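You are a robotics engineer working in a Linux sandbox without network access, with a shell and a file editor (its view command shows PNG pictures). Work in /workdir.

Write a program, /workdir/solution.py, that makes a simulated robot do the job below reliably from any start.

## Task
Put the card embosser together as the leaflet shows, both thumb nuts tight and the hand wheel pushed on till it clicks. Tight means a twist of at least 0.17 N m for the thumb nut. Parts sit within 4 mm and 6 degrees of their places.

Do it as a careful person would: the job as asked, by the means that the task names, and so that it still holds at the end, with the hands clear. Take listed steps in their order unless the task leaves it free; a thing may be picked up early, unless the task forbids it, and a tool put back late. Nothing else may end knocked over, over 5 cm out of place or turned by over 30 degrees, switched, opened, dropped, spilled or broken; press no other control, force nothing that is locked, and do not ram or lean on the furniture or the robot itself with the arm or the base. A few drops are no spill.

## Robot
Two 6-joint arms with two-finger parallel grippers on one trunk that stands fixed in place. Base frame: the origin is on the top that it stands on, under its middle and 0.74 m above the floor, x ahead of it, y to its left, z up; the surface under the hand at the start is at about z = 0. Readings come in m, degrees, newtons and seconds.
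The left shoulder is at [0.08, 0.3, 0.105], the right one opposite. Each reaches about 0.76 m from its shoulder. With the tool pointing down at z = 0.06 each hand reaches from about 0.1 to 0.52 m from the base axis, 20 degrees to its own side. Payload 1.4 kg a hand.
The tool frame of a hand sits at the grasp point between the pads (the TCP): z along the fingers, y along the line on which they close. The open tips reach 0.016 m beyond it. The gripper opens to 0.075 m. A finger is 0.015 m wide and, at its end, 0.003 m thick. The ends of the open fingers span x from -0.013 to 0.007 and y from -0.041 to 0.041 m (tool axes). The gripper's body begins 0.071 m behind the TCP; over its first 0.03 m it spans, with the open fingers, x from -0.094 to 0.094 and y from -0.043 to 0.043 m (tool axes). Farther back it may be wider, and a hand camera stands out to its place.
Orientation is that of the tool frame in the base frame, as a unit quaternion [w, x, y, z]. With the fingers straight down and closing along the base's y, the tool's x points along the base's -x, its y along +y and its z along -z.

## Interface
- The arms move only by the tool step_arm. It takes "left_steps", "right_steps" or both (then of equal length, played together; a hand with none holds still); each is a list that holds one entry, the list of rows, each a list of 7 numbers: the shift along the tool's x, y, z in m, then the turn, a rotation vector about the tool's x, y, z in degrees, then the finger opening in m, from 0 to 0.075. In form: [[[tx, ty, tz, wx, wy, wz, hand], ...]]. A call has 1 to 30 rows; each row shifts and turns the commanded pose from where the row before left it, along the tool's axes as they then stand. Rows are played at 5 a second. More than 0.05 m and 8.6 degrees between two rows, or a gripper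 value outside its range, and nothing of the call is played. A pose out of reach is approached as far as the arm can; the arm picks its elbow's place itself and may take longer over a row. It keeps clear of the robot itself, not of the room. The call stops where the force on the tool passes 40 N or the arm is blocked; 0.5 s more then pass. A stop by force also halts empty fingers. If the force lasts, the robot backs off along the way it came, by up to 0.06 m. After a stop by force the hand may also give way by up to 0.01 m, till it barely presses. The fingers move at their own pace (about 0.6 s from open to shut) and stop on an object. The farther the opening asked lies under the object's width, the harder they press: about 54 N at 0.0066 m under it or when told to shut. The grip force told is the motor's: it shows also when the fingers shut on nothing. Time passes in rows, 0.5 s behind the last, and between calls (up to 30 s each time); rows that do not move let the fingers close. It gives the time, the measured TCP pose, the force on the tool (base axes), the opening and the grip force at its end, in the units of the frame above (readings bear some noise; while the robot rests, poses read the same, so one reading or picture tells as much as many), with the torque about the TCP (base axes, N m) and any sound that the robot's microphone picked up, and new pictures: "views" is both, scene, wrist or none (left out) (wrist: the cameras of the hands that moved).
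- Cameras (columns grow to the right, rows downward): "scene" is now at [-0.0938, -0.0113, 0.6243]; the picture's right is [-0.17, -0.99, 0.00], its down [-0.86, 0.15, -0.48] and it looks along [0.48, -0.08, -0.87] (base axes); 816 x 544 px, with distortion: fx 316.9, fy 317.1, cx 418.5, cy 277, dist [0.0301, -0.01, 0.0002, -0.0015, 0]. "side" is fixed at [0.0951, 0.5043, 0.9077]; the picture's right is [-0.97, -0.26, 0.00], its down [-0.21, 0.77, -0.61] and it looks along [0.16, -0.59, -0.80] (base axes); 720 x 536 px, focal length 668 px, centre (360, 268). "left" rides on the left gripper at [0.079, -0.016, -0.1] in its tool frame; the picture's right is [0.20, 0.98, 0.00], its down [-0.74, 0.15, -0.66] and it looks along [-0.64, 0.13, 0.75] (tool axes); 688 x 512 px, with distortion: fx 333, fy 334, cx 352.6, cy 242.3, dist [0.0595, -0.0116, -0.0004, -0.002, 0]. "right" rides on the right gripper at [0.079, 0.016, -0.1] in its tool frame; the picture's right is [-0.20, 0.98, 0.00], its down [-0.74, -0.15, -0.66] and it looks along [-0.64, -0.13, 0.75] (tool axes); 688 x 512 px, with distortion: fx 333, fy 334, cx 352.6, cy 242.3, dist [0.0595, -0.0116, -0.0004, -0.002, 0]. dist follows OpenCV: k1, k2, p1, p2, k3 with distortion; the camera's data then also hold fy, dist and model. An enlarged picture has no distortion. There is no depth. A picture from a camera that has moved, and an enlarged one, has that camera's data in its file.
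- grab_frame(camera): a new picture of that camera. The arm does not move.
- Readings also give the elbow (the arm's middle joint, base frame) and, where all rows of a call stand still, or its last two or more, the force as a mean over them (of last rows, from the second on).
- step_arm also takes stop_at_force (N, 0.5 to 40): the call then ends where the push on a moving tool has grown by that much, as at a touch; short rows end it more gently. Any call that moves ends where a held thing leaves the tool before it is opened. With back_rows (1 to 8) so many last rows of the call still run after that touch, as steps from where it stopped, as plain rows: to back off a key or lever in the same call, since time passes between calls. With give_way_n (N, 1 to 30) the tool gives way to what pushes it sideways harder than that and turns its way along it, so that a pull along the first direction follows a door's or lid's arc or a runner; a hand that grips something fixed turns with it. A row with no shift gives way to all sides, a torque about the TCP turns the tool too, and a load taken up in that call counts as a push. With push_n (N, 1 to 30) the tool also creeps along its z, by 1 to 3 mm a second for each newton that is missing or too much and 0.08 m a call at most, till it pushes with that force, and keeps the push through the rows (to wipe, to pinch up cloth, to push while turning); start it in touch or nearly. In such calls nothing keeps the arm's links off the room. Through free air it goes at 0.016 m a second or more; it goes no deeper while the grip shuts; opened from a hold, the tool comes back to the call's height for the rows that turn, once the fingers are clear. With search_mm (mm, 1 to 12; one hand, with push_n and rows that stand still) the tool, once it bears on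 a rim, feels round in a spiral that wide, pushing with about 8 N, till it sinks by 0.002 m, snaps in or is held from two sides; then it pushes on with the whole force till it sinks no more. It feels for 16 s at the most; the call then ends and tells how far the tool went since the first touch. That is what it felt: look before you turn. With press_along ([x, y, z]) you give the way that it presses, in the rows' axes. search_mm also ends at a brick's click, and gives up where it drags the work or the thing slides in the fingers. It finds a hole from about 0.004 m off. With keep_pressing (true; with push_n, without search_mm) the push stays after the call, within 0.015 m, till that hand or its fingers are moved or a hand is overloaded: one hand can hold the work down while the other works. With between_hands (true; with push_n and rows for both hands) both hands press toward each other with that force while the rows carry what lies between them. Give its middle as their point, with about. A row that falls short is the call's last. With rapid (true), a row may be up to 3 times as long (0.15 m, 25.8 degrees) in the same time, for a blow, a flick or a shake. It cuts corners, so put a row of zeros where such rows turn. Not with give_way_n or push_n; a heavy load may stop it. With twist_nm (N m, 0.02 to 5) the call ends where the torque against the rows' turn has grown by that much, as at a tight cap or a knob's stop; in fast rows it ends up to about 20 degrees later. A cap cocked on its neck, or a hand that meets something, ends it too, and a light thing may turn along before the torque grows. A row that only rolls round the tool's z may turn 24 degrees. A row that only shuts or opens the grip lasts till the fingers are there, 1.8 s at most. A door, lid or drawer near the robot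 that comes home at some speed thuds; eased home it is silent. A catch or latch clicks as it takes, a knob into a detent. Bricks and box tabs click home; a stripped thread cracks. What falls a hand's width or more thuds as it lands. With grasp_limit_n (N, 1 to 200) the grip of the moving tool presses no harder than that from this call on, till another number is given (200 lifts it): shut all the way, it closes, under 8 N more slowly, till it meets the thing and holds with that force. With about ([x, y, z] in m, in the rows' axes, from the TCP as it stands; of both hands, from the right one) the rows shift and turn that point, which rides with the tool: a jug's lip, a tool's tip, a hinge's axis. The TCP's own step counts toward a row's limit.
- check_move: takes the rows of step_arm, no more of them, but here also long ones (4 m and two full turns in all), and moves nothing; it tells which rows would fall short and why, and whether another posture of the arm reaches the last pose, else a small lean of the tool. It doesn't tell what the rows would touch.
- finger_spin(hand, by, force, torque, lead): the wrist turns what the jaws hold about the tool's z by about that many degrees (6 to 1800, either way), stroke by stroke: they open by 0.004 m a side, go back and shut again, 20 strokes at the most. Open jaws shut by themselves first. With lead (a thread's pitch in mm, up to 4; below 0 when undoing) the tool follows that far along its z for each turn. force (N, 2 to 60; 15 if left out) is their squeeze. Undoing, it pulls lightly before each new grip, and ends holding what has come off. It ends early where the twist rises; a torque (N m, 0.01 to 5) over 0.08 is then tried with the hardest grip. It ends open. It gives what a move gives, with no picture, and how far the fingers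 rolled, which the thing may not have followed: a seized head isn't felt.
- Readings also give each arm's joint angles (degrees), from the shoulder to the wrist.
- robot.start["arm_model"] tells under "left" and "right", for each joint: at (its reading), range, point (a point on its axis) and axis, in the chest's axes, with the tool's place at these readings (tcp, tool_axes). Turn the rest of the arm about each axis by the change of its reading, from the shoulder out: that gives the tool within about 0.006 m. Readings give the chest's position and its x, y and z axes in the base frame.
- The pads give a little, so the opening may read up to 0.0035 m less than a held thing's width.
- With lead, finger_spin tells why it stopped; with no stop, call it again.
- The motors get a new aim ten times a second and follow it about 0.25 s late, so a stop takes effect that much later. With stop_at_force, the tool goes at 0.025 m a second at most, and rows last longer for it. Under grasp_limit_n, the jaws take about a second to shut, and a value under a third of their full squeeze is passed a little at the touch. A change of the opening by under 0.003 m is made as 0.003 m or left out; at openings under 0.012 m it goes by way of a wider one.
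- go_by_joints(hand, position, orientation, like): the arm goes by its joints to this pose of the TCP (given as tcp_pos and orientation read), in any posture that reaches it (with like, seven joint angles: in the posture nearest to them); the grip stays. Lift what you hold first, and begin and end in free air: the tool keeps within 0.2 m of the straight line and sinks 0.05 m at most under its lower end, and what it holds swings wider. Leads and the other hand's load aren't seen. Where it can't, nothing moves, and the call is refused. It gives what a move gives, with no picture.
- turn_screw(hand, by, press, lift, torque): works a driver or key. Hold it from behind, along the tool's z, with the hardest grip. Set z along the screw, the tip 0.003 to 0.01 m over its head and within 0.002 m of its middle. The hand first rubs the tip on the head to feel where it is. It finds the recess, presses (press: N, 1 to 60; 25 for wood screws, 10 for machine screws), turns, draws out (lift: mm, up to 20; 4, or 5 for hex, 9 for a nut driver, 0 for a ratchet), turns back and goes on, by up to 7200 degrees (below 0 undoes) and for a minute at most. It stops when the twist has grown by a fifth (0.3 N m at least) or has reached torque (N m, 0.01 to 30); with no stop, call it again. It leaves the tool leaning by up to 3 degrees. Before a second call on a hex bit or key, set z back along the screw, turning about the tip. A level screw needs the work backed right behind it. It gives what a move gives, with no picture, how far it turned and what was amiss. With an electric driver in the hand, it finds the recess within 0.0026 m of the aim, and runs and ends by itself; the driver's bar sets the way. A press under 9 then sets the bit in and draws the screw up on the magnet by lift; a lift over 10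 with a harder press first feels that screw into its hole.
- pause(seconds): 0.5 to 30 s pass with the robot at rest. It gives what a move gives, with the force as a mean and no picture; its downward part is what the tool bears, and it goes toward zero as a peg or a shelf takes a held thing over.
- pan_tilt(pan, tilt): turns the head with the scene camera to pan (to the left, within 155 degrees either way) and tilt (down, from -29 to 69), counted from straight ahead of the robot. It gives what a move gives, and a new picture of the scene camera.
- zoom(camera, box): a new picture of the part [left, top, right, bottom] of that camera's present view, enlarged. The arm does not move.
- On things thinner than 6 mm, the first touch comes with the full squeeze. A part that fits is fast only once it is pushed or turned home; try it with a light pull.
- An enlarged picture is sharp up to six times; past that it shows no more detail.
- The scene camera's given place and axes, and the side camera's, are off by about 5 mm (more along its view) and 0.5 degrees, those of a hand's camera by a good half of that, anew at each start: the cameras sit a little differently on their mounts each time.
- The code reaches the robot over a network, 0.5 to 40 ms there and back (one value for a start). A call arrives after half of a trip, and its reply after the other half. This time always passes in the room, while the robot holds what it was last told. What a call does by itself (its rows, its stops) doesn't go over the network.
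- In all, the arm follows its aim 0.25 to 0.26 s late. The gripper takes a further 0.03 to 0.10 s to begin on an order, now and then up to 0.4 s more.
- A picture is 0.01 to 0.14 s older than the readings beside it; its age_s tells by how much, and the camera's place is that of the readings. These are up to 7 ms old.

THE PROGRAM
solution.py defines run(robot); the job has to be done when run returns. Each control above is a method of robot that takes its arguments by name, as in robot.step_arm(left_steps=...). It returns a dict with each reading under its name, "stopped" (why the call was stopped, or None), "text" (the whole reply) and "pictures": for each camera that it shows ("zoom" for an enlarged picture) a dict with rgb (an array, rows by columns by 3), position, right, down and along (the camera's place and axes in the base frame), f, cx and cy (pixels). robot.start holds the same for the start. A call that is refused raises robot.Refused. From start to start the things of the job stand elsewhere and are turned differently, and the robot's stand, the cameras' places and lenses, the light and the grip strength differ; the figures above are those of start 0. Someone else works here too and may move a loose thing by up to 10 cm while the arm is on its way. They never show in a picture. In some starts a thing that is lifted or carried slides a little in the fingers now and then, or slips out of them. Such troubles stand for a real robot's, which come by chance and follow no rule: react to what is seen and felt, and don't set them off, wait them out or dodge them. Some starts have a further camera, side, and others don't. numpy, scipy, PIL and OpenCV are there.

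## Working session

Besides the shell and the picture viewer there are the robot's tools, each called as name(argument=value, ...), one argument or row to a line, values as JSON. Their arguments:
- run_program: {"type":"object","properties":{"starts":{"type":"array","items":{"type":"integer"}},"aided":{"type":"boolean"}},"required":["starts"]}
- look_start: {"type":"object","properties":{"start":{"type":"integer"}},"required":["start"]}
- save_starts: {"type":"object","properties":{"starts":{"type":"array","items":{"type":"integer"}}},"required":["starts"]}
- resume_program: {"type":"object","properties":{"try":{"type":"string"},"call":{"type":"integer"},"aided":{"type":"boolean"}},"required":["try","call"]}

Start 0 reads:
t: 0.0
left_tcp_pos: [0.3979, 0.2934, 0.1043]
left_orientation: [-0.005, -0.004, 1.0, -0.007]
left_contact_force: [0.8, -0.3, 0.8]
left_moment: [0.0, 0.0, 0.01]
left_opening: 0.075
left_gripper_force: 0.1
left_joint angles: [0.6, 25.1, 0.0, 78.6, 76.9, 89.2, 1.0]
left_elbow: [0.1919, 0.2991, 0.344]
right_tcp_pos: [0.3988, -0.2932, 0.1215]
right_orientation: [-0.009, 0.003, 1.0, 0.006]
right_contact_force: [1.0, -0.1, -0.1]
right_moment: [-0.01, -0.05, 0.0]
right_opening: 0.075
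right_gripper_force: 0.0
right_joint angles: [0.6, 25.9, 0.0, 73.7, 81.4, 89.3, 1.0]
right_elbow: [0.195, -0.2979, 0.343]
chest position: [-0.0001, 0.0001, 0.105]
chest axes: [[1.0, 0.0, 0.0], [0.0, 1.0, 0.0], [0.0, 0.0, 1.0]]
head pan, tilt: [-9.7, 61.0]
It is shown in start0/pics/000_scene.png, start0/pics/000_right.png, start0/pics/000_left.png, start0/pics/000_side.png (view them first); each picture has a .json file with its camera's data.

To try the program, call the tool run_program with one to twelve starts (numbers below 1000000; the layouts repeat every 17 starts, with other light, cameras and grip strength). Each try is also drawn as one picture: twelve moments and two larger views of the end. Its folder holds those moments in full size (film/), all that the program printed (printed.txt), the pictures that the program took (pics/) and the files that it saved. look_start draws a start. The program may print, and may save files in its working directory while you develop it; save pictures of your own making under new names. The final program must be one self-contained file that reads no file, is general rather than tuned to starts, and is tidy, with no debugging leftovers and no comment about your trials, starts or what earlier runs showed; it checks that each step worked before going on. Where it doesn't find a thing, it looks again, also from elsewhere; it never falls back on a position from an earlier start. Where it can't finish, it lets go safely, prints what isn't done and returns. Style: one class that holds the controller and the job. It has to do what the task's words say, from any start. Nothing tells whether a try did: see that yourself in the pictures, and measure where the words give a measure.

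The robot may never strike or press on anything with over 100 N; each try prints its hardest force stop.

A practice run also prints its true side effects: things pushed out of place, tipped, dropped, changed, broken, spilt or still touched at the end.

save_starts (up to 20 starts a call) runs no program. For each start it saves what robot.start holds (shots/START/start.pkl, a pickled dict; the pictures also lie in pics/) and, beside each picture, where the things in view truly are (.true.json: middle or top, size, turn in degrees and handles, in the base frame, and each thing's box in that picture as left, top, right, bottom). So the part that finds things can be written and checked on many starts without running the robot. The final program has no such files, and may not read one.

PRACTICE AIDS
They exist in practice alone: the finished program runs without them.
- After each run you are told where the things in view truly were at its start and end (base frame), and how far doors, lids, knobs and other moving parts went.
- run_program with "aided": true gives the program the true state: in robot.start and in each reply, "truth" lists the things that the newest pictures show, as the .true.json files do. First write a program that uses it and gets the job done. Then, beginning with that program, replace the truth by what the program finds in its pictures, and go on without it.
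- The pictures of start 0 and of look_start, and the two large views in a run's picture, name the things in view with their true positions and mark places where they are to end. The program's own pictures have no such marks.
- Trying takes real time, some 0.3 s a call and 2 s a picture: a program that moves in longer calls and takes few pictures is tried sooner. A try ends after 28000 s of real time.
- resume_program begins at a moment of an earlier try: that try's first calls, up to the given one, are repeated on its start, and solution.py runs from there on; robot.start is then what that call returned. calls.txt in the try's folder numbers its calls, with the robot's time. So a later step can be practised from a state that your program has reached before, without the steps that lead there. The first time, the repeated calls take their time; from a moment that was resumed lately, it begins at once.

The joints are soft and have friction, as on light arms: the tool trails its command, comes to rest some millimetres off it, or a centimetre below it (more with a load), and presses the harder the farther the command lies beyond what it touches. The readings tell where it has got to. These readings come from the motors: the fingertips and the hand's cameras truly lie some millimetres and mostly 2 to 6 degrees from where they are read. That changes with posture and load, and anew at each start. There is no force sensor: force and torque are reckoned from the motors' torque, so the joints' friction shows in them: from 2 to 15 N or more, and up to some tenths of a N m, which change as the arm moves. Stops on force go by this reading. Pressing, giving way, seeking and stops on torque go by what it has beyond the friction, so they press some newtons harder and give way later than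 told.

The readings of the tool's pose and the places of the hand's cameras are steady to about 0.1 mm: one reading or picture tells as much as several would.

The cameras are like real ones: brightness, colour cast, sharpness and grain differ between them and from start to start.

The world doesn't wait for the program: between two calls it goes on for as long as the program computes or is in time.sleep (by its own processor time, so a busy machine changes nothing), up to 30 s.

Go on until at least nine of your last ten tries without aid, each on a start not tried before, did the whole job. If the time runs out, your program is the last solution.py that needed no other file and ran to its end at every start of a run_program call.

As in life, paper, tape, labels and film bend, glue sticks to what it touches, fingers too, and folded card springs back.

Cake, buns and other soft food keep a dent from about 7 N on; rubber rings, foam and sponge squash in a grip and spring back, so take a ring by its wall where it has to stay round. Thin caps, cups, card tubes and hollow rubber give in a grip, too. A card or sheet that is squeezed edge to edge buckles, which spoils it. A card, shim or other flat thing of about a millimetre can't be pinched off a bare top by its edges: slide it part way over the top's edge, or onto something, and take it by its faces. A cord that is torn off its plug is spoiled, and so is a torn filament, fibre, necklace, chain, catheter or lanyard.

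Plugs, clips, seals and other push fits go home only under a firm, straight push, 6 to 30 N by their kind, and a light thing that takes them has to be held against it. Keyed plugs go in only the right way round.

```bash
cd /workdir; ls -la; ls -laR start0 | head -50; nproc; free -g; python3 --version; pip list 2>/dev/null
```

```text
total 16
drwxr-xr-x  4 agent agent 4096 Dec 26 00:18 .
drwxr-xr-x 22 root  root  4096 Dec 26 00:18 ..
drwxr-xr-x  2 agent agent 4096 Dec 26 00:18 pics
drwxr-xr-x  3 agent agent 4096 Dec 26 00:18 start0
start0:
total 12
drwxr-xr-x 3 agent agent 4096 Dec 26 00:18 .
drwxr-xr-x 4 agent agent 4096 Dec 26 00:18 ..
drwxr-xr-x 2 agent agent 4096 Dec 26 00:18 pics

start0/pics:
total 2176
drwxr-xr-x 2 agent agent   4096 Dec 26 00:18 .
drwxr-xr-x 3 agent agent   4096 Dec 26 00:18 ..
-rw-r--r-- 1 agent agent    274 Jan  1  1970 000_left.json
-rw-r--r-- 1 agent agent 488422 Jan  1  1970 000_left.png
-rw-r--r-- 1 agent agent    279 Jan  1  1970 000_right.json
-rw-r--r-- 1 agent agent 481085 Jan  1  1970 000_right.png
-rw-r--r-- 1 agent agent    278 Jan  1  1970 000_scene.json
-rw-r--r-- 1 agent agent 617341 Jan  1  1970 000_scene.png
-rw-r--r-- 1 agent agent    199 Jan  1  1970 000_side.json
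-rw-r--r-- 1 agent agent 607339 Jan  1  1970 000_side.png
2
               total        used        free      shared  buff/cache   available
Mem:               3           0           3           0           0           3
Swap:              0           0           0
Python 3.13.15
```

View /workdir/start0/pics/000_scene.png

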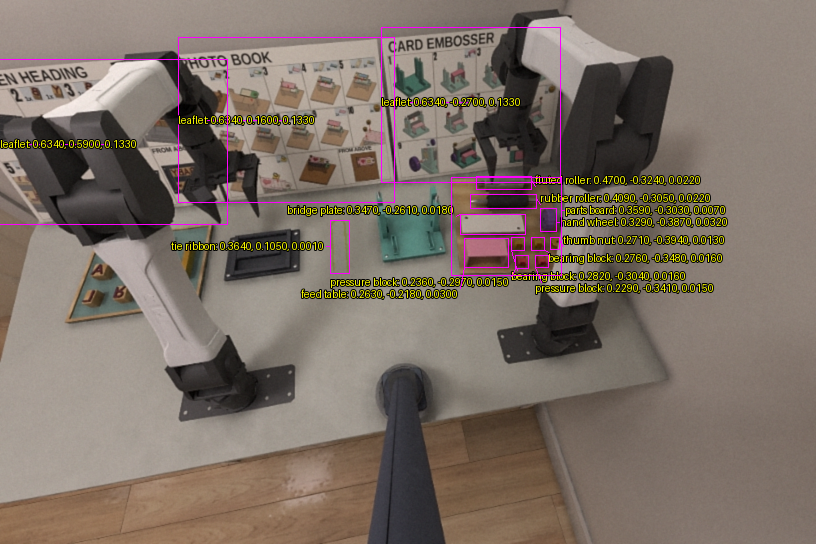

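View /workdir/start0/pics/000_right.png

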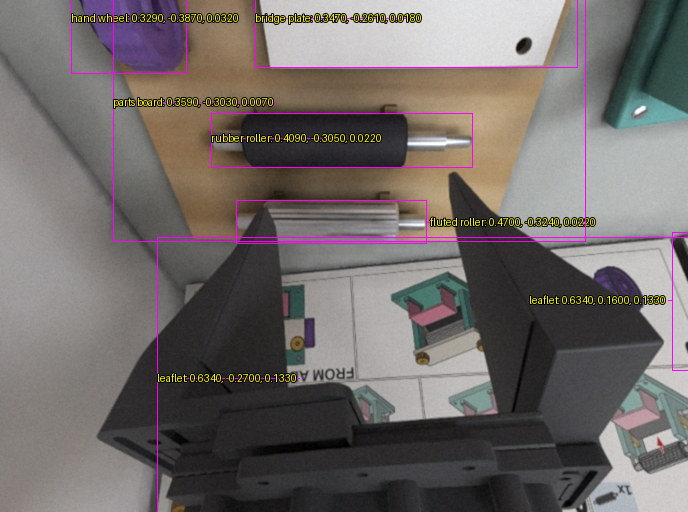

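View /workdir/start0/pics/000_left.png

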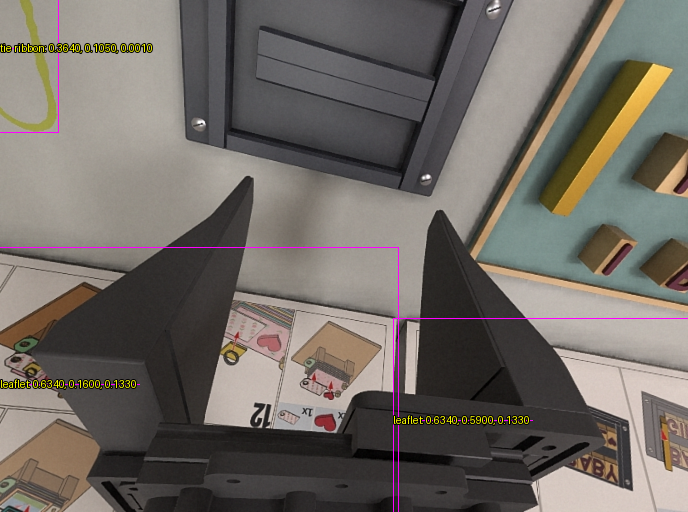

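View /workdir/start0/pics/000_side.png

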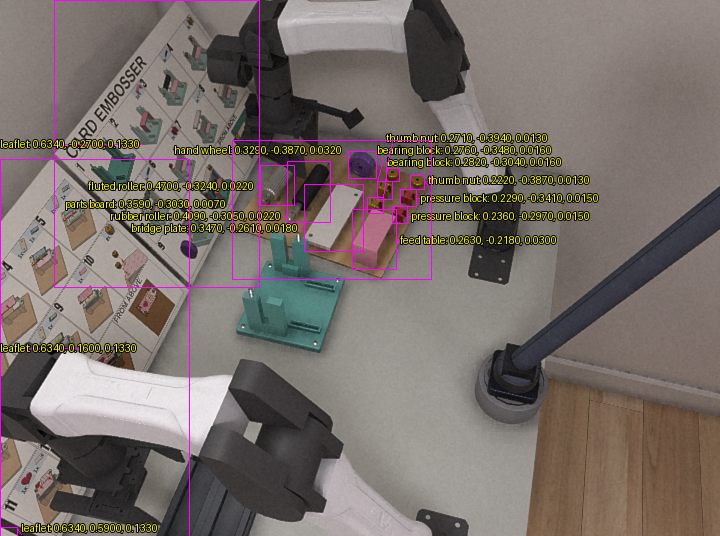

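save_starts(
  starts=[0,1,2,3,4,5,6,7,8,9,10,11,12,13,14,15,16],
)

```text
shots/0: start.pkl, pics/000_scene.true.json, pics/000_right.true.json, pics/000_left.true.json, pics/000_side.true.json
shots/1: start.pkl, pics/000_scene.true.json, pics/000_right.true.json, pics/000_left.true.json, pics/000_side.true.json
shots/2: start.pkl, pics/000_scene.true.json, pics/000_right.true.json, pics/000_left.true.json, pics/000_side.true.json
shots/3: start.pkl, pics/000_scene.true.json, pics/000_right.true.json, pics/000_left.true.json, pics/000_side.true.json
shots/4: start.pkl, pics/000_scene.true.json, pics/000_right.true.json, pics/000_left.true.json, pics/000_side.true.json
shots/5: start.pkl, pics/000_scene.true.json, pics/000_right.true.json, pics/000_left.true.json, pics/000_side.true.json
shots/6: start.pkl, pics/000_scene.true.json, pics/000_right.true.json, pics/000_left.true.json, pics/000_side.true.json
shots/7: start.pkl, pics/000_scene.true.json, pics/000_right.true.json, pics/000_left.true.json, pics/000_side.true.json
shots/8: start.pkl, pics/000_scene.true.json, pics/000_right.true.json, pics/000_left.true.json, pics/000_side.true.json
shots/9: start.pkl, pics/000_scene.true.json, pics/000_right.true.json, pics/000_left.true.json, pics/000_side.true.json
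shots/10: start.pkl, pics/000_scene.true.json, pics/000_right.true.json, pics/000_left.true.json, pics/000_side.true.json
shots/11: start.pkl, pics/000_scene.true.json, pics/000_right.true.json, pics/000_left.true.json, pics/000_side.true.json
shots/12: start.pkl, pics/000_scene.true.json, pics/000_right.true.json, pics/000_left.true.json, pics/000_side.true.json
shots/13: start.pkl, pics/000_scene.true.json, pics/000_right.true.json, pics/000_left.true.json, pics/000_side.true.json
shots/14: start.pkl, pics/000_scene.true.json, pics/000_right.true.json, pics/000_left.true.json, pics/000_side.true.json
shots/15: start.pkl, pics/000_scene.true.json, pics/000_right.true.json, pics/000_left.true.json, pics/000_side.true.json
shots/16: start.pkl, pics/000_scene.true.json, pics/000_right.true.json, pics/000_left.true.json, pics/000_side.true.json
```

```bash
cd /workdir; cat start0/pics/*.json; python3 -c "
import numpy, scipy, cv2, PIL; print(numpy.__version__, scipy.__version__, cv2.__version__, PIL.__version__)"; python3 -c "import matplotlib" ; python3 -c "import sklearn"; python3 -c "import torch"; python3 -c "import numba"; which gcc g++ cc
```

```text
{"position": [0.3206, 0.2774, 0.2047], "right": [-0.2113, 0.9774, -0.01], "down": [0.7447, 0.1676, 0.646], "along": [0.6331, 0.129, -0.7632], "f": 333.0, "cx": 352.6, "cy": 242.3, "fy": 334.0, "dist": [0.0595, -0.0116, -0.0004, -0.002, 0], "model": "radial", "age_s": 0.049}{"position": [0.3216, -0.2782, 0.2231], "right": [0.2079, 0.9781, 0.0092], "down": [0.7488, -0.1652, 0.6418], "along": [0.6293, -0.1265, -0.7669], "f": 333.0, "cx": 352.6, "cy": 242.3, "fy": 334.0, "dist": [0.0595, -0.0116, -0.0004, -0.002, 0], "model": "radial", "age_s": 0.038}{"position": [-0.0938, -0.0113, 0.6243], "right": [-0.1685, -0.9857, 0.0],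 "down": [-0.8623, 0.1474, -0.4845], "along": [0.4776, -0.0817, -0.8748], "f": 316.9, "cx": 418.5, "cy": 277.0, "fy": 317.1, "dist": [0.0301, -0.01, 0.0002, -0.0015, 0], "model": "radial", "age_s": 0.038}{"position": [0.0951, 0.5043, 0.9077], "right": [-0.9661, -0.2583, 0.0], "down": [-0.2054, 0.7681, -0.6065], "along": [0.1567, -0.5859, -0.7951], "f": 668.5, "cx": 360.0, "cy": 268.0, "age_s": 0.098}2.3.5 1.16.1 4.12.0 12.3.0Traceback (most recent call last):
  File "<string>", line 1, in <module>
    import matplotlib
ModuleNotFoundError: No module named 'matplotlib'
Traceback (most recent call last):
  File "<string>", line 1, in <module>
    import sklearn
ModuleNotFoundError: No module named 'sklearn'
Traceback (most recent call last):
  File "<string>", line 1, in <module>
    import torch
ModuleNotFoundError: No module named 'torch'
Traceback (most recent call last):
  File "<string>", line 1, in <module>
    import numba
ModuleNotFoundError: No module named 'numba'
which: no gcc in (/usr/local/sbin:/usr/local/bin:/usr/sbin:/usr/bin:/sbin:/bin)
which: no g++ in (/usr/local/sbin:/usr/local/bin:/usr/sbin:/usr/bin:/sbin:/bin)
which: no cc in (/usr/local/sbin:/usr/local/bin:/usr/sbin:/usr/bin:/sbin:/bin)
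```

```bash
cd /workdir; ls shots/0 shots/0/pics; python3 -c "
import pickle
d=pickle.load(open('shots/0/start.pkl','rb'))
for k,v in d.items():
    if k=='pictures':
        for c,p in v.items():
            print(c,{a:(b.shape if hasattr(b,'shape') else b) for a,b in p.items()})
    else: print(k,':',v)
"; cat shots/0/pics/000_scene.true.json
```

```text
shots/0:
pics
start.pkl

shots/0/pics:
000_left.json
000_left.png
000_left.true.json
000_right.json
000_right.png
000_right.true.json
000_scene.json
000_scene.png
000_scene.true.json
000_side.json
000_side.png
000_side.true.json
stopped : None
text : t: 0.0
left_tcp_pos: [0.3979, 0.2934, 0.1043]
left_orientation: [-0.005, -0.004, 1.0, -0.007]
left_contact_force: [0.8, -0.3, 0.8]
left_moment: [0.0, 0.0, 0.01]
left_opening: 0.075
left_gripper_force: 0.1
left_joint angles: [0.6, 25.1, 0.0, 78.6, 76.9, 89.2, 1.0]
left_elbow: [0.1919, 0.2991, 0.344]
right_tcp_pos: [0.3988, -0.2932, 0.1215]
right_orientation: [-0.009, 0.003, 1.0, 0.006]
right_contact_force: [1.0, -0.1, -0.1]
right_moment: [-0.01, -0.05, 0.0]
right_opening: 0.075
right_gripper_force: 0.0
right_joint angles: [0.6, 25.9, 0.0, 73.7, 81.4, 89.3, 1.0]
right_elbow: [0.195, -0.2979, 0.343]
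chest position: [-0.0001, 0.0001, 0.105]
chest axes: [[1.0, 0.0, 0.0], [0.0, 1.0, 0.0], [0.0, 0.0, 1.0]]
head pan, tilt: [-9.7, 61.0]
t : 0.0
left_tcp_pos : [0.3979, 0.2934, 0.1043]
left_orientation : [-0.005, -0.004, 1.0, -0.007]
left_contact_force : [0.8, -0.3, 0.8]
left_moment : [0.0, 0.0, 0.01]
left_opening : 0.075
left_gripper_force : 0.1
left_joint angles : [0.6, 25.1, 0.0, 78.6, 76.9, 89.2, 1.0]
left_elbow : [0.1919, 0.2991, 0.344]
right_tcp_pos : [0.3988, -0.2932, 0.1215]
right_orientation : [-0.009, 0.003, 1.0, 0.006]
right_contact_force : [1.0, -0.1, -0.1]
right_moment : [-0.01, -0.05, 0.0]
right_opening : 0.075
right_gripper_force : 0.0
right_joint angles : [0.6, 25.9, 0.0, 73.7, 81.4, 89.3, 1.0]
right_elbow : [0.195, -0.2979, 0.343]
chest position : [-0.0001, 0.0001, 0.105]
chest axes : [[1.0, 0.0, 0.0], [0.0, 1.0, 0.0], [0.0, 0.0, 1.0]]
head pan, tilt : [-9.7, 61.0]
scene {'position': (3,), 'right': (3,), 'down': (3,), 'along': (3,), 'f': 316.9, 'cx': 418.5, 'cy': 277.0, 'fy': 317.1, 'dist': (5,), 'model': 'radial', 'age_s': 0.038, 'rgb': (544, 816, 3)}
right {'position': (3,), 'right': (3,), 'down': (3,), 'along': (3,), 'f': 333.0, 'cx': 352.6, 'cy': 242.3, 'fy': 334.0, 'dist': (5,), 'model': 'radial', 'age_s': 0.038, 'rgb': (512, 688, 3)}
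left {'position': (3,), 'right': (3,), 'down': (3,), 'along': (3,), 'f': 333.0, 'cx': 352.6, 'cy': 242.3, 'fy': 334.0, 'dist': (5,), 'model': 'radial', 'age_s': 0.049, 'rgb': (512, 688, 3)}
side {'position': (3,), 'right': (3,), 'down': (3,), 'along': (3,), 'f': 668.5, 'cx': 360.0, 'cy': 268.0, 'age_s': 0.098, 'rgb': (536, 720, 3)}
arm_model : {'left': {'at': [0.58, 25.11, 0.0, 78.64, 76.86, 89.23, 1.04], 'range': [[-148.0, 173.0], [-88.0, 118.0], [0.0, 0.0], [2.0, 175.0], [-88.0, 88.0], [2.0, 178.0], [-118.0, 118.0]], 'point': [[0.06, 0.3, -0.0409], [0.08, 0.2998, 0.0], [0.08, 0.2998, 0.0], [0.192, 0.2986, 0.2391], [0.4443, 0.2961, 0.2391], [0.483, 0.2957, 0.1647], [0.4431, 0.2956, 0.1299]], 'axis': [[0.0, 0.0, -1.0], [0.0102, 0.9999, 0.0], [0.0, 0.0, 0.0], [0.0102, 0.9999, 0.0], [0.0102, 0.9999, 0.0], [0.9999, -0.0102, -0.0106], [0.0108, 0.0133, 0.9999]], 'slides': [False, False, False, False, False, False, False], 'tcp': [0.3977, 0.2935, -0.0006], 'tool_axes': [[-0.9999, -0.0079, 0.0109], [-0.0081, 0.9999, -0.0132], [-0.0108, -0.0133, -0.9999]]}, 'right': {'at': [0.64, 25.9, 0.0, 73.68, 81.37, 89.26, 0.95], 'range': [[-148.0, 173.0], [-88.0, 118.0], [0.0, 0.0], [2.0, 175.0], [-88.0, 88.0], [2.0, 178.0], [-118.0, 118.0]], 'point': [[0.06, -0.3, -0.0409], [0.08, -0.2998, 0.0], [0.08, -0.2998, 0.0], [0.1953, -0.2985, 0.2375], [0.4469, -0.2956, 0.2559], [0.4851, -0.2952, 0.1813], [0.4451, -0.2952, 0.1466]], 'axis': [[0.0, 0.0, 1.0], [-0.0112, 0.9999, 0.0], [0.0, 0.0, 0.0], [-0.0112, 0.9999, 0.0], [-0.0112, 0.9999, 0.0], [-0.9998, -0.0112, 0.0166], [-0.0167, 0.0128, -0.9998]], 'slides': [False, False, False, False, False, False, False], 'tcp': [0.3989, -0.2933, 0.0164], 'tool_axes': [[-0.9998, 0.0054, 0.0168], [0.0056, 0.9999, 0.0127], [-0.0167, 0.0128, -0.9998]]}}
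{"time_s": 0.0, "things": [{"name": "rubber roller", "centre": [0.409, -0.305, 0.022], "size": [0.032, 0.032, 0.16], "yaw": 172.0, "tilt": 90, "foot_top_z": [0.005, 0.039], "box": [470, 194, 536, 208]}, {"name": "fluted roller", "centre": [0.47, -0.324, 0.022], "size": [0.032, 0.032, 0.14], "yaw": 172.0, "tilt": 90, "foot_top_z": [0.005, 0.039], "box": [476, 176, 531, 189]}, {"name": "bearing block", "centre": [0.282, -0.304, 0.016], "size": [0.019, 0.022, 0.021], "yaw": -98.0, "tilt": 0, "foot_top_z": [0.006, 0.027], "box": [511, 237, 524, 250]}, {"name": "pressure block", "centre": [0.236, -0.297, 0.015], "size": [0.019, 0.022, 0.018], "yaw": -98.0, "tilt": 0, "foot_top_z": [0.006, 0.024], "box": [515, 255, 528, 268]}, {"name": "bearing block", "centre": [0.276, -0.348, 0.016], "size": [0.019, 0.022, 0.021], "yaw": -98.0, "tilt": 0, "foot_top_z": [0.006, 0.027], "box": [531, 237, 544, 250]}, {"name": "pressure block", "centre": [0.229, -0.341, 0.015], "size": [0.019, 0.022, 0.018], "yaw": -98.0, "tilt": 0, "foot_top_z": [0.006, 0.024], "box": [535, 255, 548, 267]}, {"name": "bridge plate", "centre": [0.347, -0.261, 0.018], "size": [0.146, 0.052, 0.008], "yaw": -98.0, "tilt": 0, "foot_top_z": [0.014, 0.022], "box": [460, 214, 525, 234]}, {"name": "feed table", "centre": [0.263, -0.218, 0.03], "size": [0.086, 0.044, 0.048], "yaw": -98.0, "tilt": 0, "foot_top_z": [0.006, 0.054], "box": [464, 238, 508, 267]}, {"name": "thumb nut", "centre": [0.271, -0.394, 0.013], "size": [0.025, 0.024, 0.014], "yaw": -98.0, "tilt": 0, "foot_top_z": [0.006, 0.02], "box": [550, 237, 559, 249]}, {"name": "thumb nut", "centre": [0.222, -0.387, 0.013], "size": [0.025, 0.024, 0.014], "yaw": -98.0, "tilt": 0, "foot_top_z": [0.006, 0.02]}, {"name": "hand wheel", "centre": [0.329, -0.387, 0.032],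 "size": [0.052, 0.052, 0.018], "yaw": -8.0, "tilt": 90, "foot_top_z": [0.001, 0.062], "box": [540, 208, 556, 231]}, {"name": "parts board", "centre": [0.359, -0.303, 0.007], "size": [0.25, 0.29, 0.014], "yaw": -98.0, "tilt": 0, "foot_top_z": [0.0, 0.014], "box": [451, 177, 561, 275]}, {"name": "tie ribbon", "centre": [0.364, 0.105, 0.001], "corners": [[0.29, 0.121, 0.001], [0.28, 0.089, 0.001], [0.431, 0.094, 0.001], [0.432, 0.115, 0.001]], "top_z": 0.001, "box": [330, 220, 349, 273]}, {"name": "leaflet", "centre": [0.634, -0.27, 0.133], "size": [0.42, 0.193, 0.265], "yaw": -90.0, "tilt": 0, "foot_top_z": [0.0, 0.265], "box": [381, 27, 560, 182]}, {"name": "leaflet", "centre": [0.634, 0.16, 0.133], "size": [0.42, 0.193, 0.265], "yaw": -90.0, "tilt": 0, "foot_top_z": [0.0, 0.265], "box": [178, 37, 394, 202]}, {"name": "leaflet", "centre": [0.634, 0.59, 0.133], "size": [0.42, 0.193, 0.265], "yaw": -90.0, "tilt": 0, "foot_top_z": [0.0, 0.265], "box": [-6, 59, 227, 224]}]}
```

```bash
cd /workdir; cat > mont.py <<'E'
import sys,cv2,numpy as np
def mont(files,out,cols=3,scale=1.0,label=True):
    ims=[cv2.imread(f) if isinstance(f,str) else f for f in files]
    ims=[cv2.resize(i,None,fx=scale,fy=scale,interpolation=cv2.INTER_AREA if scale<1 else cv2.INTER_CUBIC) for i in ims]
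    h=max(i.shape[0] for i in ims); w=max(i.shape[1] for i in ims)
    rows=(len(ims)+cols-1)//cols
    M=np.zeros((rows*h,cols*w,3),np.uint8)
    for k,i in enumerate(ims):
        r,c=divmod(k,cols); M[r*h:r*h+i.shape[0],c*w:c*w+i.shape[1]]=i
        if label:
            t=files[k].split('/')[-1] if isinstance(files[k],str) else str(k)
            cv2.putText(M,t,(c*w+4,r*h+14),cv2.FONT_HERSHEY_SIMPLEX,0.45,(0,255,255),1)
    cv2.imwrite(out,M)
if __name__=='__main__':
    mont(sys.argv[4:],sys.argv[1],int(sys.argv[2]),float(sys.argv[3]))
E
mkdir -p v; python3 mont.py v/m1.png 3 0.75 $(for i in 0 1 2 3 4 5 6 7 8; do echo shots/$i/pics/000_scene.png; done); python3 mont.py v/m2.png 3 0.75 $(for i in 9 10 11 12 13 14 15 16; do echo shots/$i/pics/000_scene.png; done)
python3 - <<'E'
import json,pickle
for s in range(17):
    d=pickle.load(open(f'/workdir/shots/{s}/start.pkl','rb'))
    th={}
    for c in ['scene','side','left','right']:
        try: t=json.load(open(f'/workdir/shots/{s}/pics/000_{c}.true.json'))
        except: continue
        for x in t['things']:
            th[(x['name'],tuple(x['centre']))]=x
    print('---',s,d['head pan, tilt'],d['left_tcp_pos'],d['right_tcp_pos'],d['pictures']['scene']['position'],d['pictures']['scene']['f'],d['pictures']['right']['f'])
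    print('; '.join(f"{k[0]} {k[1]} {x.get('yaw')}" for k,x in th.items()))
E
```

```text
--- 0 [-9.7, 61.0] [0.3979, 0.2934, 0.1043] [0.3988, -0.2932, 0.1215] [-0.0938 -0.0113  0.6243] 316.9 333.0
rubber roller (0.409, -0.305, 0.022) 172.0; fluted roller (0.47, -0.324, 0.022) 172.0; bearing block (0.282, -0.304, 0.016) -98.0; pressure block (0.236, -0.297, 0.015) -98.0; bearing block (0.276, -0.348, 0.016) -98.0; pressure block (0.229, -0.341, 0.015) -98.0; bridge plate (0.347, -0.261, 0.018) -98.0; feed table (0.263, -0.218, 0.03) -98.0; thumb nut (0.271, -0.394, 0.013) -98.0; thumb nut (0.222, -0.387, 0.013) -98.0; hand wheel (0.329, -0.387, 0.032) -8.0; parts board (0.359, -0.303, 0.007) -98.0; tie ribbon (0.364, 0.105, 0.001) None; leaflet (0.634, -0.27, 0.133) -90.0; leaflet (0.634, 0.16, 0.133) -90.0; leaflet (0.634, 0.59, 0.133) -90.0
--- 1 [-22.0, 45.6] [0.3974, 0.293, 0.1124] [0.3977, -0.2931, 0.1214] [-0.0817 -0.0315  0.6436] 402.1 333.0
rubber roller (0.406, -0.261, 0.022) -179.0; fluted roller (0.469, -0.27, 0.022) -179.0; bearing block (0.281, -0.28, 0.016) -89.0; pressure block (0.234, -0.281, 0.015) -89.0; bearing block (0.281, -0.325, 0.016) -89.0; pressure block (0.234, -0.326, 0.015) -89.0; bridge plate (0.338, -0.227, 0.018) -89.0; feed table (0.247, -0.199, 0.03) -89.0; thumb nut (0.284, -0.371, 0.013) -89.0; thumb nut (0.234, -0.372, 0.013) -89.0; hand wheel (0.34, -0.355, 0.032) 1.0; parts board (0.356, -0.267, 0.007) -89.0; tie ribbon (0.364, 0.105, 0.001) None; leaflet (0.634, -0.27, 0.133) -90.0; leaflet (0.634, 0.16, 0.133) -90.0; leaflet (0.634, 0.59, 0.133) -90.0Traceback (most recent call last):
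  File "<stdin>", line 10, in <module>
KeyError: 'head pan, tilt'
```

View /workdir/v/m1.png

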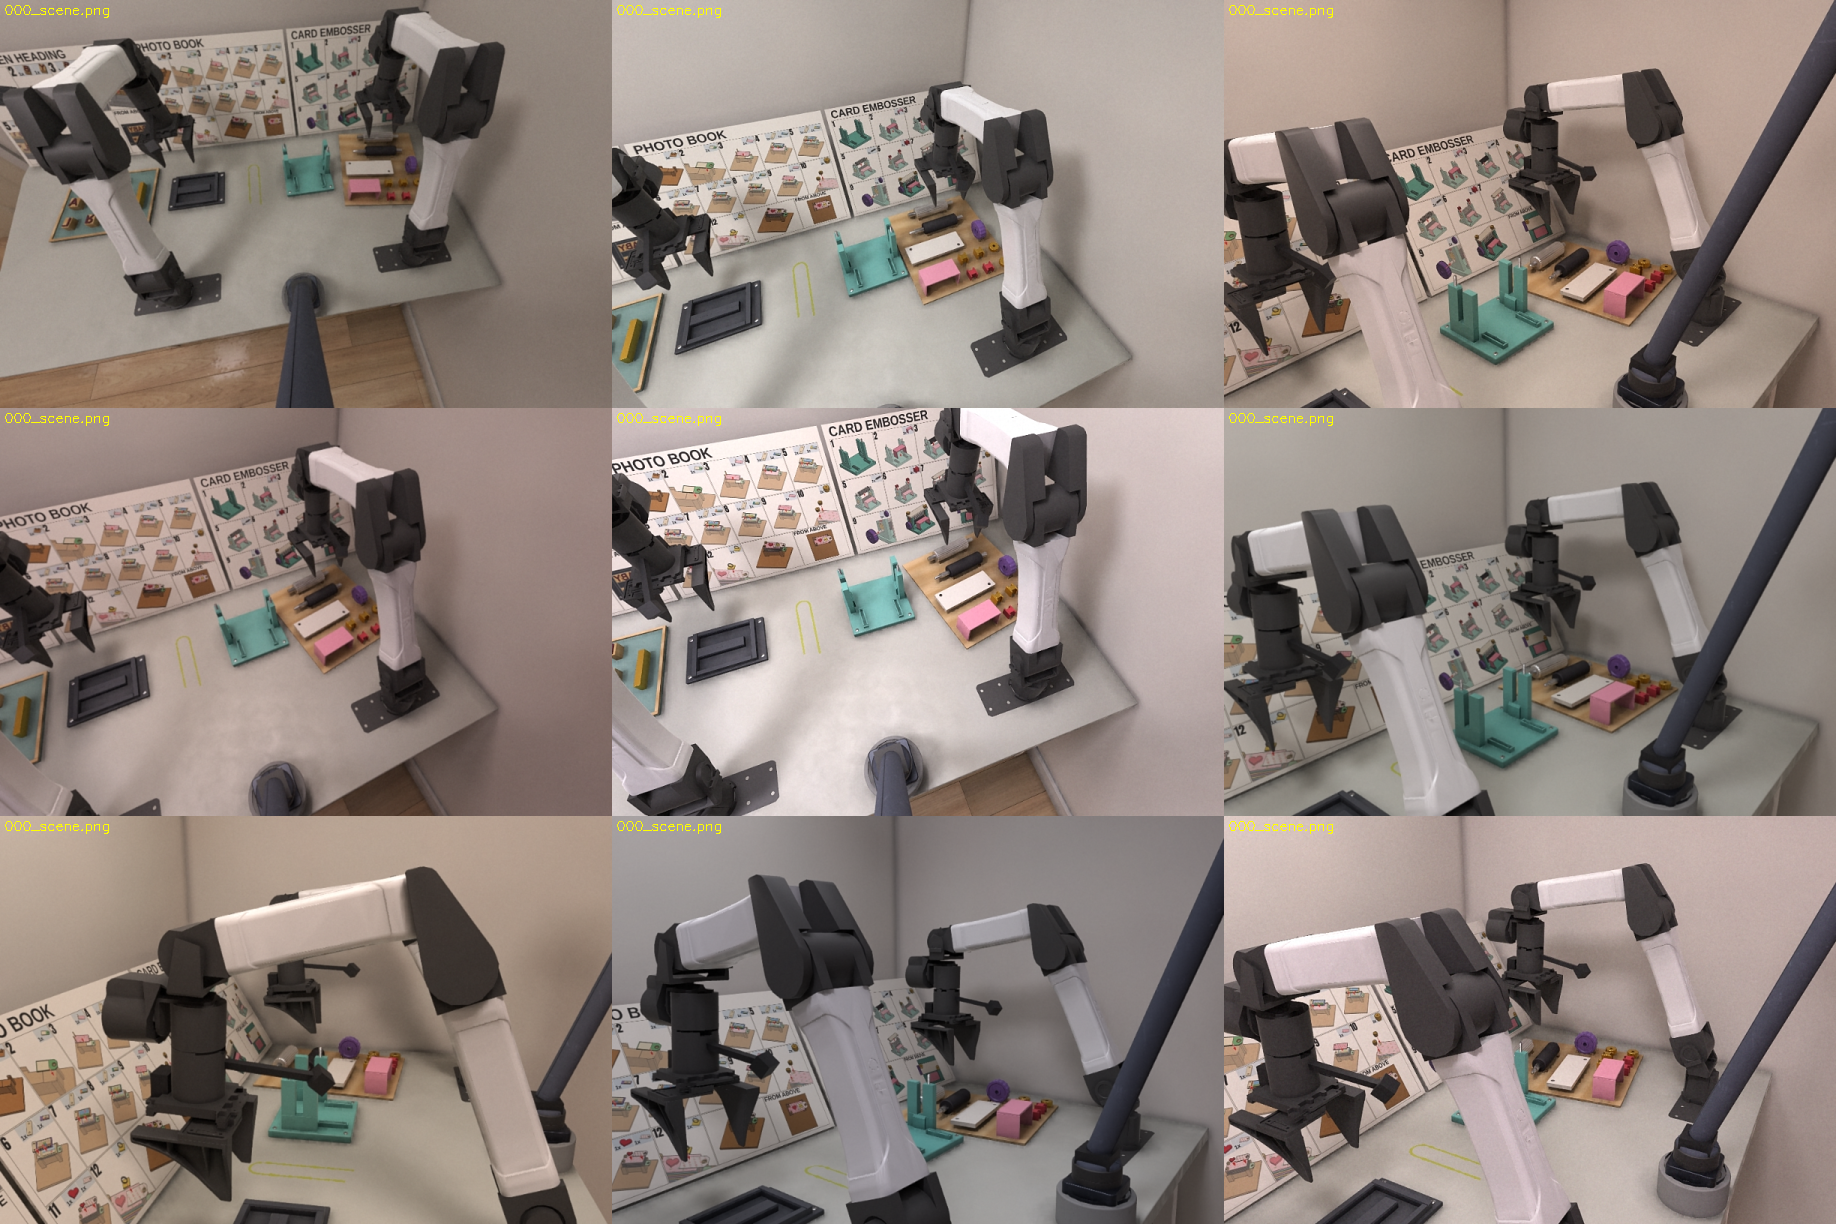

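View /workdir/v/m2.png

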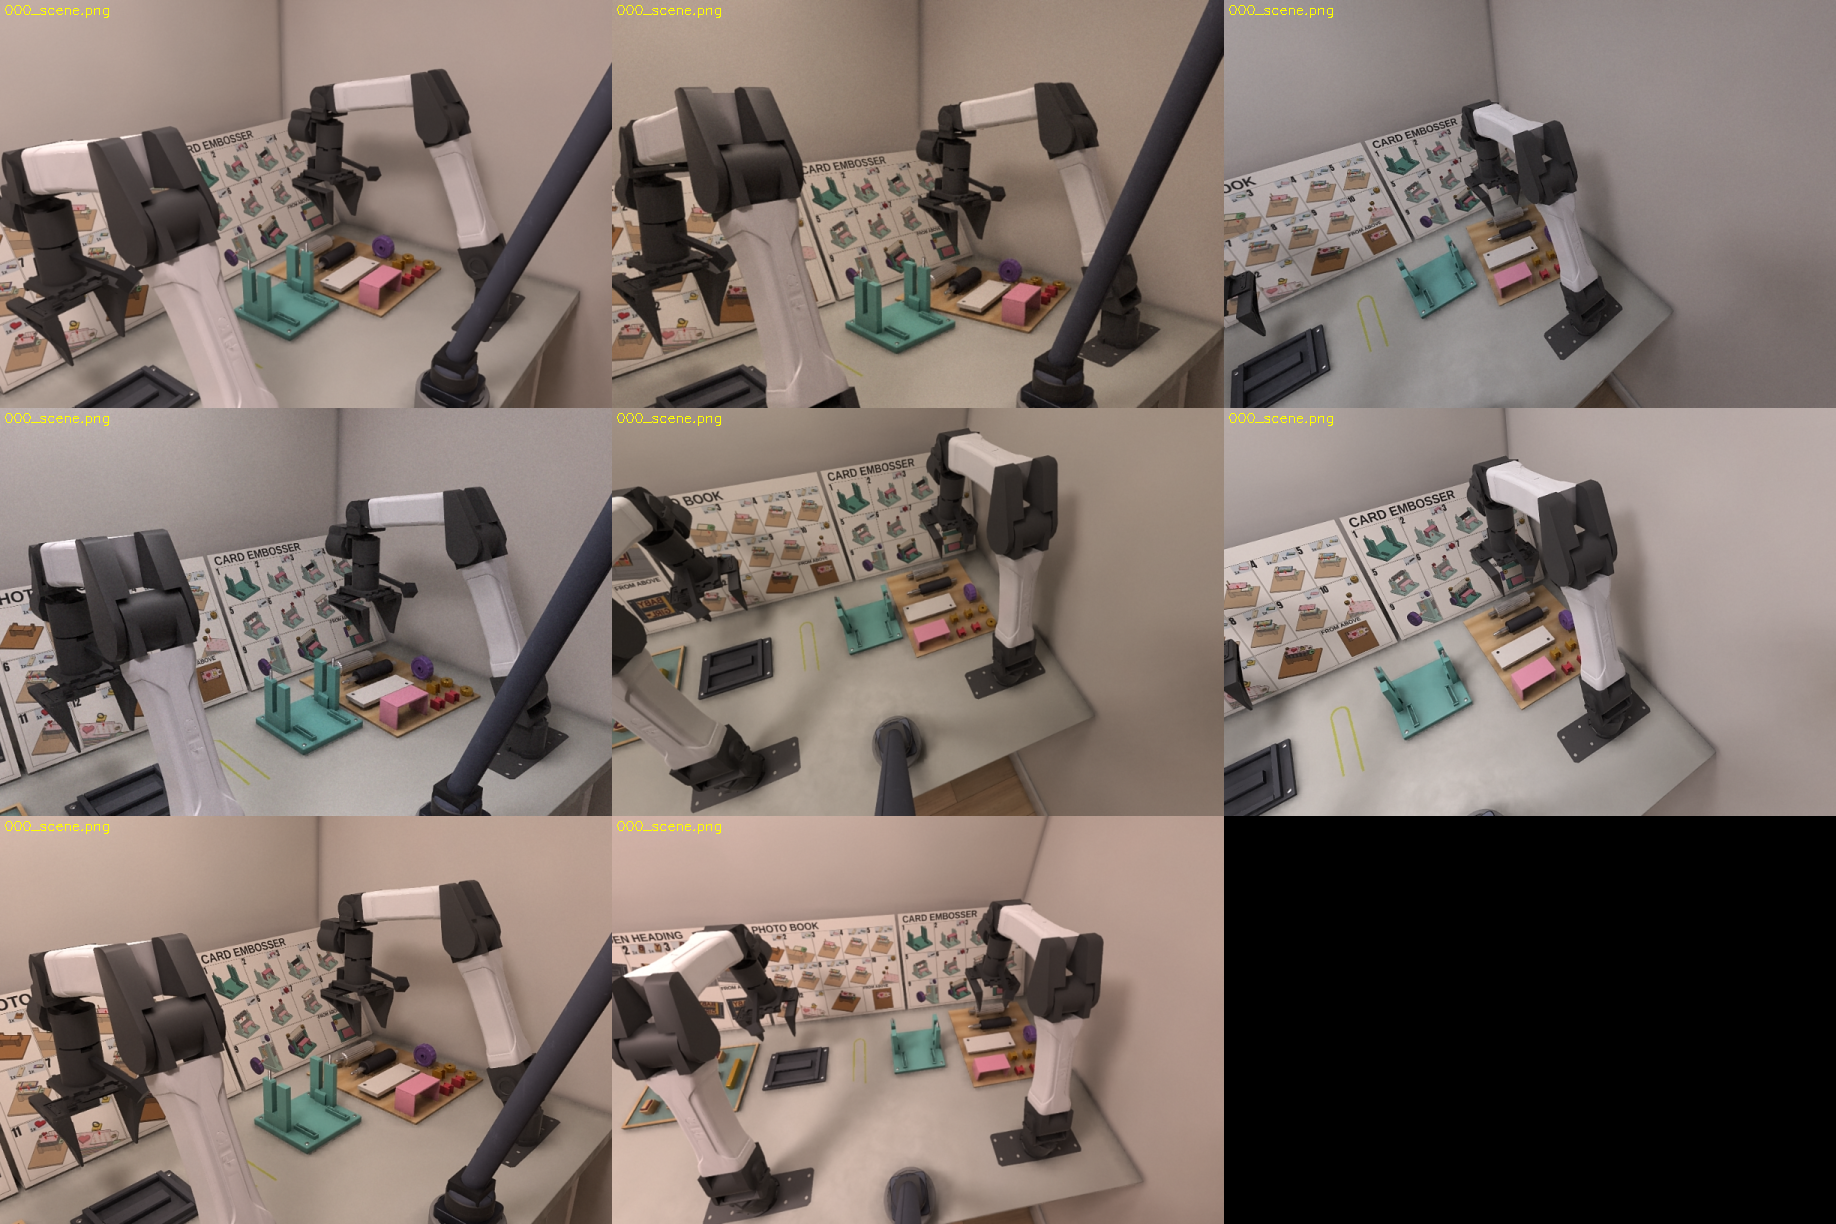

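```bash
cd /workdir; python3 - <<'E'
import json,pickle
for s in range(17):
    d=pickle.load(open(f'/workdir/shots/{s}/start.pkl','rb'))
    th={}
    for c in ['scene','side','left','right']:
        try: t=json.load(open(f'/workdir/shots/{s}/pics/000_{c}.true.json'))
        except: continue
        for x in t['things']:
            th[(x['name'],tuple(x['centre']))]=x
    P=d['pictures']
    print('---',s,d.get('head pan, tilt'),d['right_tcp_pos'],P['scene']['position'],P['scene']['f'],P['scene']['rgb'].shape,P['right']['f'],P['right']['rgb'].shape,list(P), P['side']['position'] if 'side' in P else '', d['chest position'])
    print('   ','; '.join(f"{k[0]} {k[1]} {x.get('yaw')}" for k,x in th.items() if k[0] in('parts board','hand wheel','rubber roller') or k[0] not in 'fluted roller bearing block pressure block bridge plate feed table thumb nut tie ribbon leaflet'))
E
```

```text
--- 0 [-9.7, 61.0] [0.3988, -0.2932, 0.1215] [-0.0938 -0.0113  0.6243] 316.9 (544, 816, 3) 333.0 (512, 688, 3) ['scene', 'right', 'left', 'side'] [0.0951 0.5043 0.9077] [-0.0001, 0.0001, 0.105]
    rubber roller (0.409, -0.305, 0.022) 172.0; hand wheel (0.329, -0.387, 0.032) -8.0; parts board (0.359, -0.303, 0.007) -98.0
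--- 1 [-22.0, 45.6] [0.3977, -0.2931, 0.1214] [-0.0817 -0.0315  0.6436] 402.1 (544, 816, 3) 333.0 (512, 688, 3) ['scene', 'right', 'left', 'side'] [0.5835 0.5036 0.863 ] [0.0001, 0.0001, 0.105]
    rubber roller (0.406, -0.261, 0.022) -179.0; hand wheel (0.34, -0.355, 0.032) 1.0; parts board (0.356, -0.267, 0.007) -89.0
--- 2 None [0.3983, -0.2941, 0.1213] [-0.2912  0.5649  0.5392] 730.2 (544, 816, 3) 333.0 (512, 688, 3) ['scene', 'right', 'left', 'side'] [0.5326 0.3582 0.9227] [0.0002, 0.0, 0.105]
    rubber roller (0.351, -0.272, 0.022) -173.0; hand wheel (0.296, -0.373, 0.032) 7.0; parts board (0.303, -0.283, 0.007) -83.0
--- 3 [-25.0, 52.3] [0.3993, -0.2938, 0.1212] [-0.0902 -0.0325  0.6352] 384.3 (544, 816, 3) 333.0 (512, 688, 3) ['scene', 'right', 'left', 'side'] [0.5201 0.5951 0.8024] [0.0, 0.0001, 0.1051]
    rubber roller (0.395, -0.267, 0.022) -170.0; hand wheel (0.345, -0.37, 0.032) 10.0; parts board (0.348, -0.28, 0.007) -80.0
--- 4 [-19.8, 57.6] [0.3995, -0.2933, 0.1214] [-0.093  -0.0241  0.6283] 423.2 (544, 816, 3) 333.0 (512, 688, 3) ['scene', 'right', 'left', 'side'] [-0.1823  0.5294  0.694 ] [0.0001, 0.0001, 0.1053]
    rubber roller (0.392, -0.296, 0.022) -168.0; hand wheel (0.345, -0.401, 0.032) 12.0; parts board (0.344, -0.311, 0.007) -78.0
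--- 5 None [0.398, -0.2941, 0.1211] [-0.2885  0.6103  0.4842] 731.3 (544, 816, 3) 333.0 (512, 688, 3) ['scene', 'right', 'left', 'side'] [-0.3492  0.5294  1.1333] [-0.0001, -0.0002, 0.105]
    rubber roller (0.361, -0.277, 0.022) 178.0; hand wheel (0.292, -0.368, 0.032) -2.0; parts board (0.312, -0.28, 0.007) -92.0
--- 6 None [0.3982, -0.2943, 0.1209] [0.2241 0.8154 0.4328] 731.3 (544, 816, 3) 333.0 (512, 688, 3) ['scene', 'right', 'left', 'side'] [-0.296   0.4728  0.6673] [0.0001, -0.0001, 0.105]
    rubber roller (0.409, -0.317, 0.022) 175.0; hand wheel (0.334, -0.403, 0.032) -5.0; parts board (0.36, -0.317, 0.007) -95.0
--- 7 None [0.3985, -0.2935, 0.1216] [-0.2297  0.671   0.3701] 731.3 (544, 816, 3) 333.0 (512, 688, 3) ['scene', 'right', 'left', 'side'] [-0.7553  0.9193  1.0549] [-0.0, 0.0001, 0.105]
    rubber roller (0.406, -0.272, 0.022) -170.0; hand wheel (0.355, -0.375, 0.032) 10.0; parts board (0.358, -0.285, 0.007) -80.0
--- 8 None [0.3973, -0.2939, 0.1224] [-0.1245  0.6946  0.5239] 731.3 (544, 816, 3) 333.0 (512, 688, 3) ['scene', 'right', 'left', 'side'] [-0.0653  0.2093  1.3977] [0.0, -0.0, 0.1052]
    rubber roller (0.391, -0.275, 0.022) -171.0; hand wheel (0.339, -0.377, 0.032) 9.0; parts board (0.343, -0.288, 0.007) -81.0
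--- 9 None [0.3985, -0.293, 0.1215] [-0.2403  0.6076  0.5504] 731.3 (544, 816, 3) 333.0 (512, 688, 3) ['scene', 'right', 'left', 'side'] [-0.6543  0.8687  1.2253] [0.0, -0.0003, 0.1049]
    rubber roller (0.404, -0.273, 0.022) -180.0; hand wheel (0.338, -0.367, 0.032) 0.0; parts board (0.355, -0.279, 0.007) -90.0
--- 10 None [0.3982, -0.2937, 0.1222] [-0.321   0.5606  0.4372] 731.3 (544, 816, 3) 333.0 (512, 688, 3) ['scene', 'right', 'left', 'side'] [0.2021 0.4394 0.9516] [-0.0001, 0.0, 0.105]
    rubber roller (0.399, -0.281, 0.022) -167.0; hand wheel (0.355, -0.387, 0.032) 13.0; parts board (0.352, -0.298, 0.007) -77.0
--- 11 [-36.0, 44.6] [0.3978, -0.2946, 0.1221] [-0.0919 -0.0495  0.6461] 362.5 (544, 816, 3) 333.0 (512, 688, 3) ['scene', 'right', 'left', 'side'] [-0.0521  0.4123  0.94  ] [0.0001, -0.0, 0.1049]
    rubber roller (0.383, -0.305, 0.022) 171.0; hand wheel (0.301, -0.386, 0.032) -9.0; parts board (0.333, -0.302, 0.007) -99.0
--- 12 None [0.3983, -0.2938, 0.1216] [-0.3206  0.5372  0.5401] 731.3 (544, 816, 3) 333.0 (512, 688, 3) ['scene', 'right', 'left', 'side'] [0.5634 0.546  0.8322] [0.0001, 0.0001, 0.105]
    rubber roller (0.412, -0.283, 0.022) 178.0; hand wheel (0.341, -0.373, 0.032) -2.0; parts board (0.363, -0.286, 0.007) -92.0
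--- 13 [-20.1, 57.4] [0.3985, -0.2939, 0.1219] [-0.0929 -0.0246  0.6287] 337.7 (544, 816, 3) 333.0 (512, 688, 3) ['scene', 'right', 'left', 'side'] [0.3609 0.5759 0.8466] [0.0, -0.0002, 0.105]
    rubber roller (0.371, -0.221, 0.022) -179.0; hand wheel (0.305, -0.315, 0.032) 1.0; parts board (0.322, -0.226, 0.007) -89.0
--- 14 [-32.7, 49.2] [0.3985, -0.2937, 0.1215] [-0.0926 -0.0431  0.6395] 426.3 (544, 816, 3) 333.0 (512, 688, 3) ['scene', 'right', 'left', 'side'] [-0.205   0.5152  0.7043] [0.0001, -0.0001, 0.105]
    rubber roller (0.37, -0.283, 0.022) -179.0; hand wheel (0.305, -0.377, 0.032) 1.0; parts board (0.321, -0.289, 0.007) -89.0
--- 15 None [0.3985, -0.2942, 0.1212] [-0.2627  0.564   0.5566] 731.3 (544, 816, 3) 333.0 (512, 688, 3) ['scene', 'right', 'left', 'side'] [-0.9736  1.3486  1.2374] [0.0, 0.0001, 0.1051]
    rubber roller (0.406, -0.321, 0.022) 179.0; hand wheel (0.337, -0.413, 0.032) -1.0; parts board (0.356, -0.325, 0.007) -91.0
--- 16 [-10.0, 49.3] [0.3992, -0.2936, 0.1214] [-0.0812 -0.0138  0.6394] 340.2 (544, 816, 3) 333.0 (512, 688, 3) ['scene', 'right', 'left', 'side'] [-0.0034  0.3671  0.9465] [-0.0002, -0.0, 0.1051]
    rubber roller (0.413, -0.316, 0.022) -179.0; hand wheel (0.347, -0.41, 0.032) 1.0; parts board (0.364, -0.322, 0.007) -89.0
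```

look_start(
  start=1,
)

```text
t: 0.0
left_tcp_pos: [0.3974, 0.293, 0.1124]
left_orientation: [-0.006, -0.002, 1.0, -0.007]
left_contact_force: [0.9, -0.1, -0.4]
left_moment: [-0.02, -0.02, 0.0]
left_opening: 0.0749
left_gripper_force: 0.0
left_joint angles: [0.7, 25.1, 0.0, 76.8, 78.8, 89.1, 0.8]
left_elbow: [0.192, 0.2981, 0.344]
right_tcp_pos: [0.3977, -0.2931, 0.1214]
right_orientation: [-0.011, 0.003, 1.0, 0.008]
right_contact_force: [-0.1, -0.1, 0.0]
right_moment: [0.04, -0.03, 0.01]
right_opening: 0.0749
right_gripper_force: 0.0
right_joint angles: [0.6, 25.9, 0.0, 73.8, 81.6, 89.1, 0.9]
right_elbow: [0.195, -0.2979, 0.343]
chest position: [0.0001, 0.0001, 0.105]
chest axes: [[1.0, 0.0, 0.0], [0.0, 1.0, 0.0], [0.0, 0.0, 1.0]]
head pan, tilt: [-22.0, 45.6]
pictures: runs/002_start1/pics/000_scene.png, runs/002_start1/pics/000_right.png, runs/002_start1/pics/000_left.png, runs/002_start1/pics/000_side.png
```

```bash
cd /workdir; cat > solution.py <<'E'
import numpy as np, cv2, pickle
from scipy.spatial.transform import Rotation as Rot
def R_of(q): return Rot.from_quat([q[1],q[2],q[3],q[0]]).as_matrix()
def save(n,p):
    cv2.imwrite(n+'.png',p['rgb'][:,:,::-1])
def run(robot):
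    s=robot.start
    def move(hand,p,R,st,op=0.075,**kw):
        p0=np.array(st[hand+'_tcp_pos']); R0=R_of(st[hand+'_orientation'])
        rv=Rot.from_matrix(R0.T@R).as_rotvec()
        n=int(max(np.linalg.norm(p-p0)/0.03,np.degrees(np.linalg.norm(rv))/8,1))+1
        rows=[];Rc=R0
        for i in range(n):
            rows.append([*(Rc.T@(p-p0)/n),*np.degrees(rv/n),op]); Rc=Rc@Rot.from_rotvec(rv/n).as_matrix()
        r=robot.step_arm(**{hand+'_steps':[[list(map(float,x)) for x in rows]]},**kw)
        print(r['text']); return r
    D=np.diag([-1.,1,-1])
    r=move('right',np.array([0.25,-0.42,0.22]),D,s)
    r=robot.grab_frame(camera='scene'); print(r.keys()); print(r['text'])
    for b in [[270,0,560,200],[270,10,400,110],[370,0,500,100],[280,90,410,190],[380,80,510,180],[290,180,420,320],[380,150,580,330]]:
        z=robot.zoom(camera='scene',box=b); print(z['text'],{k:v for k,v in z['pictures']['zoom'].items() if k!='rgb'})
E
```

```text
(no output)
```

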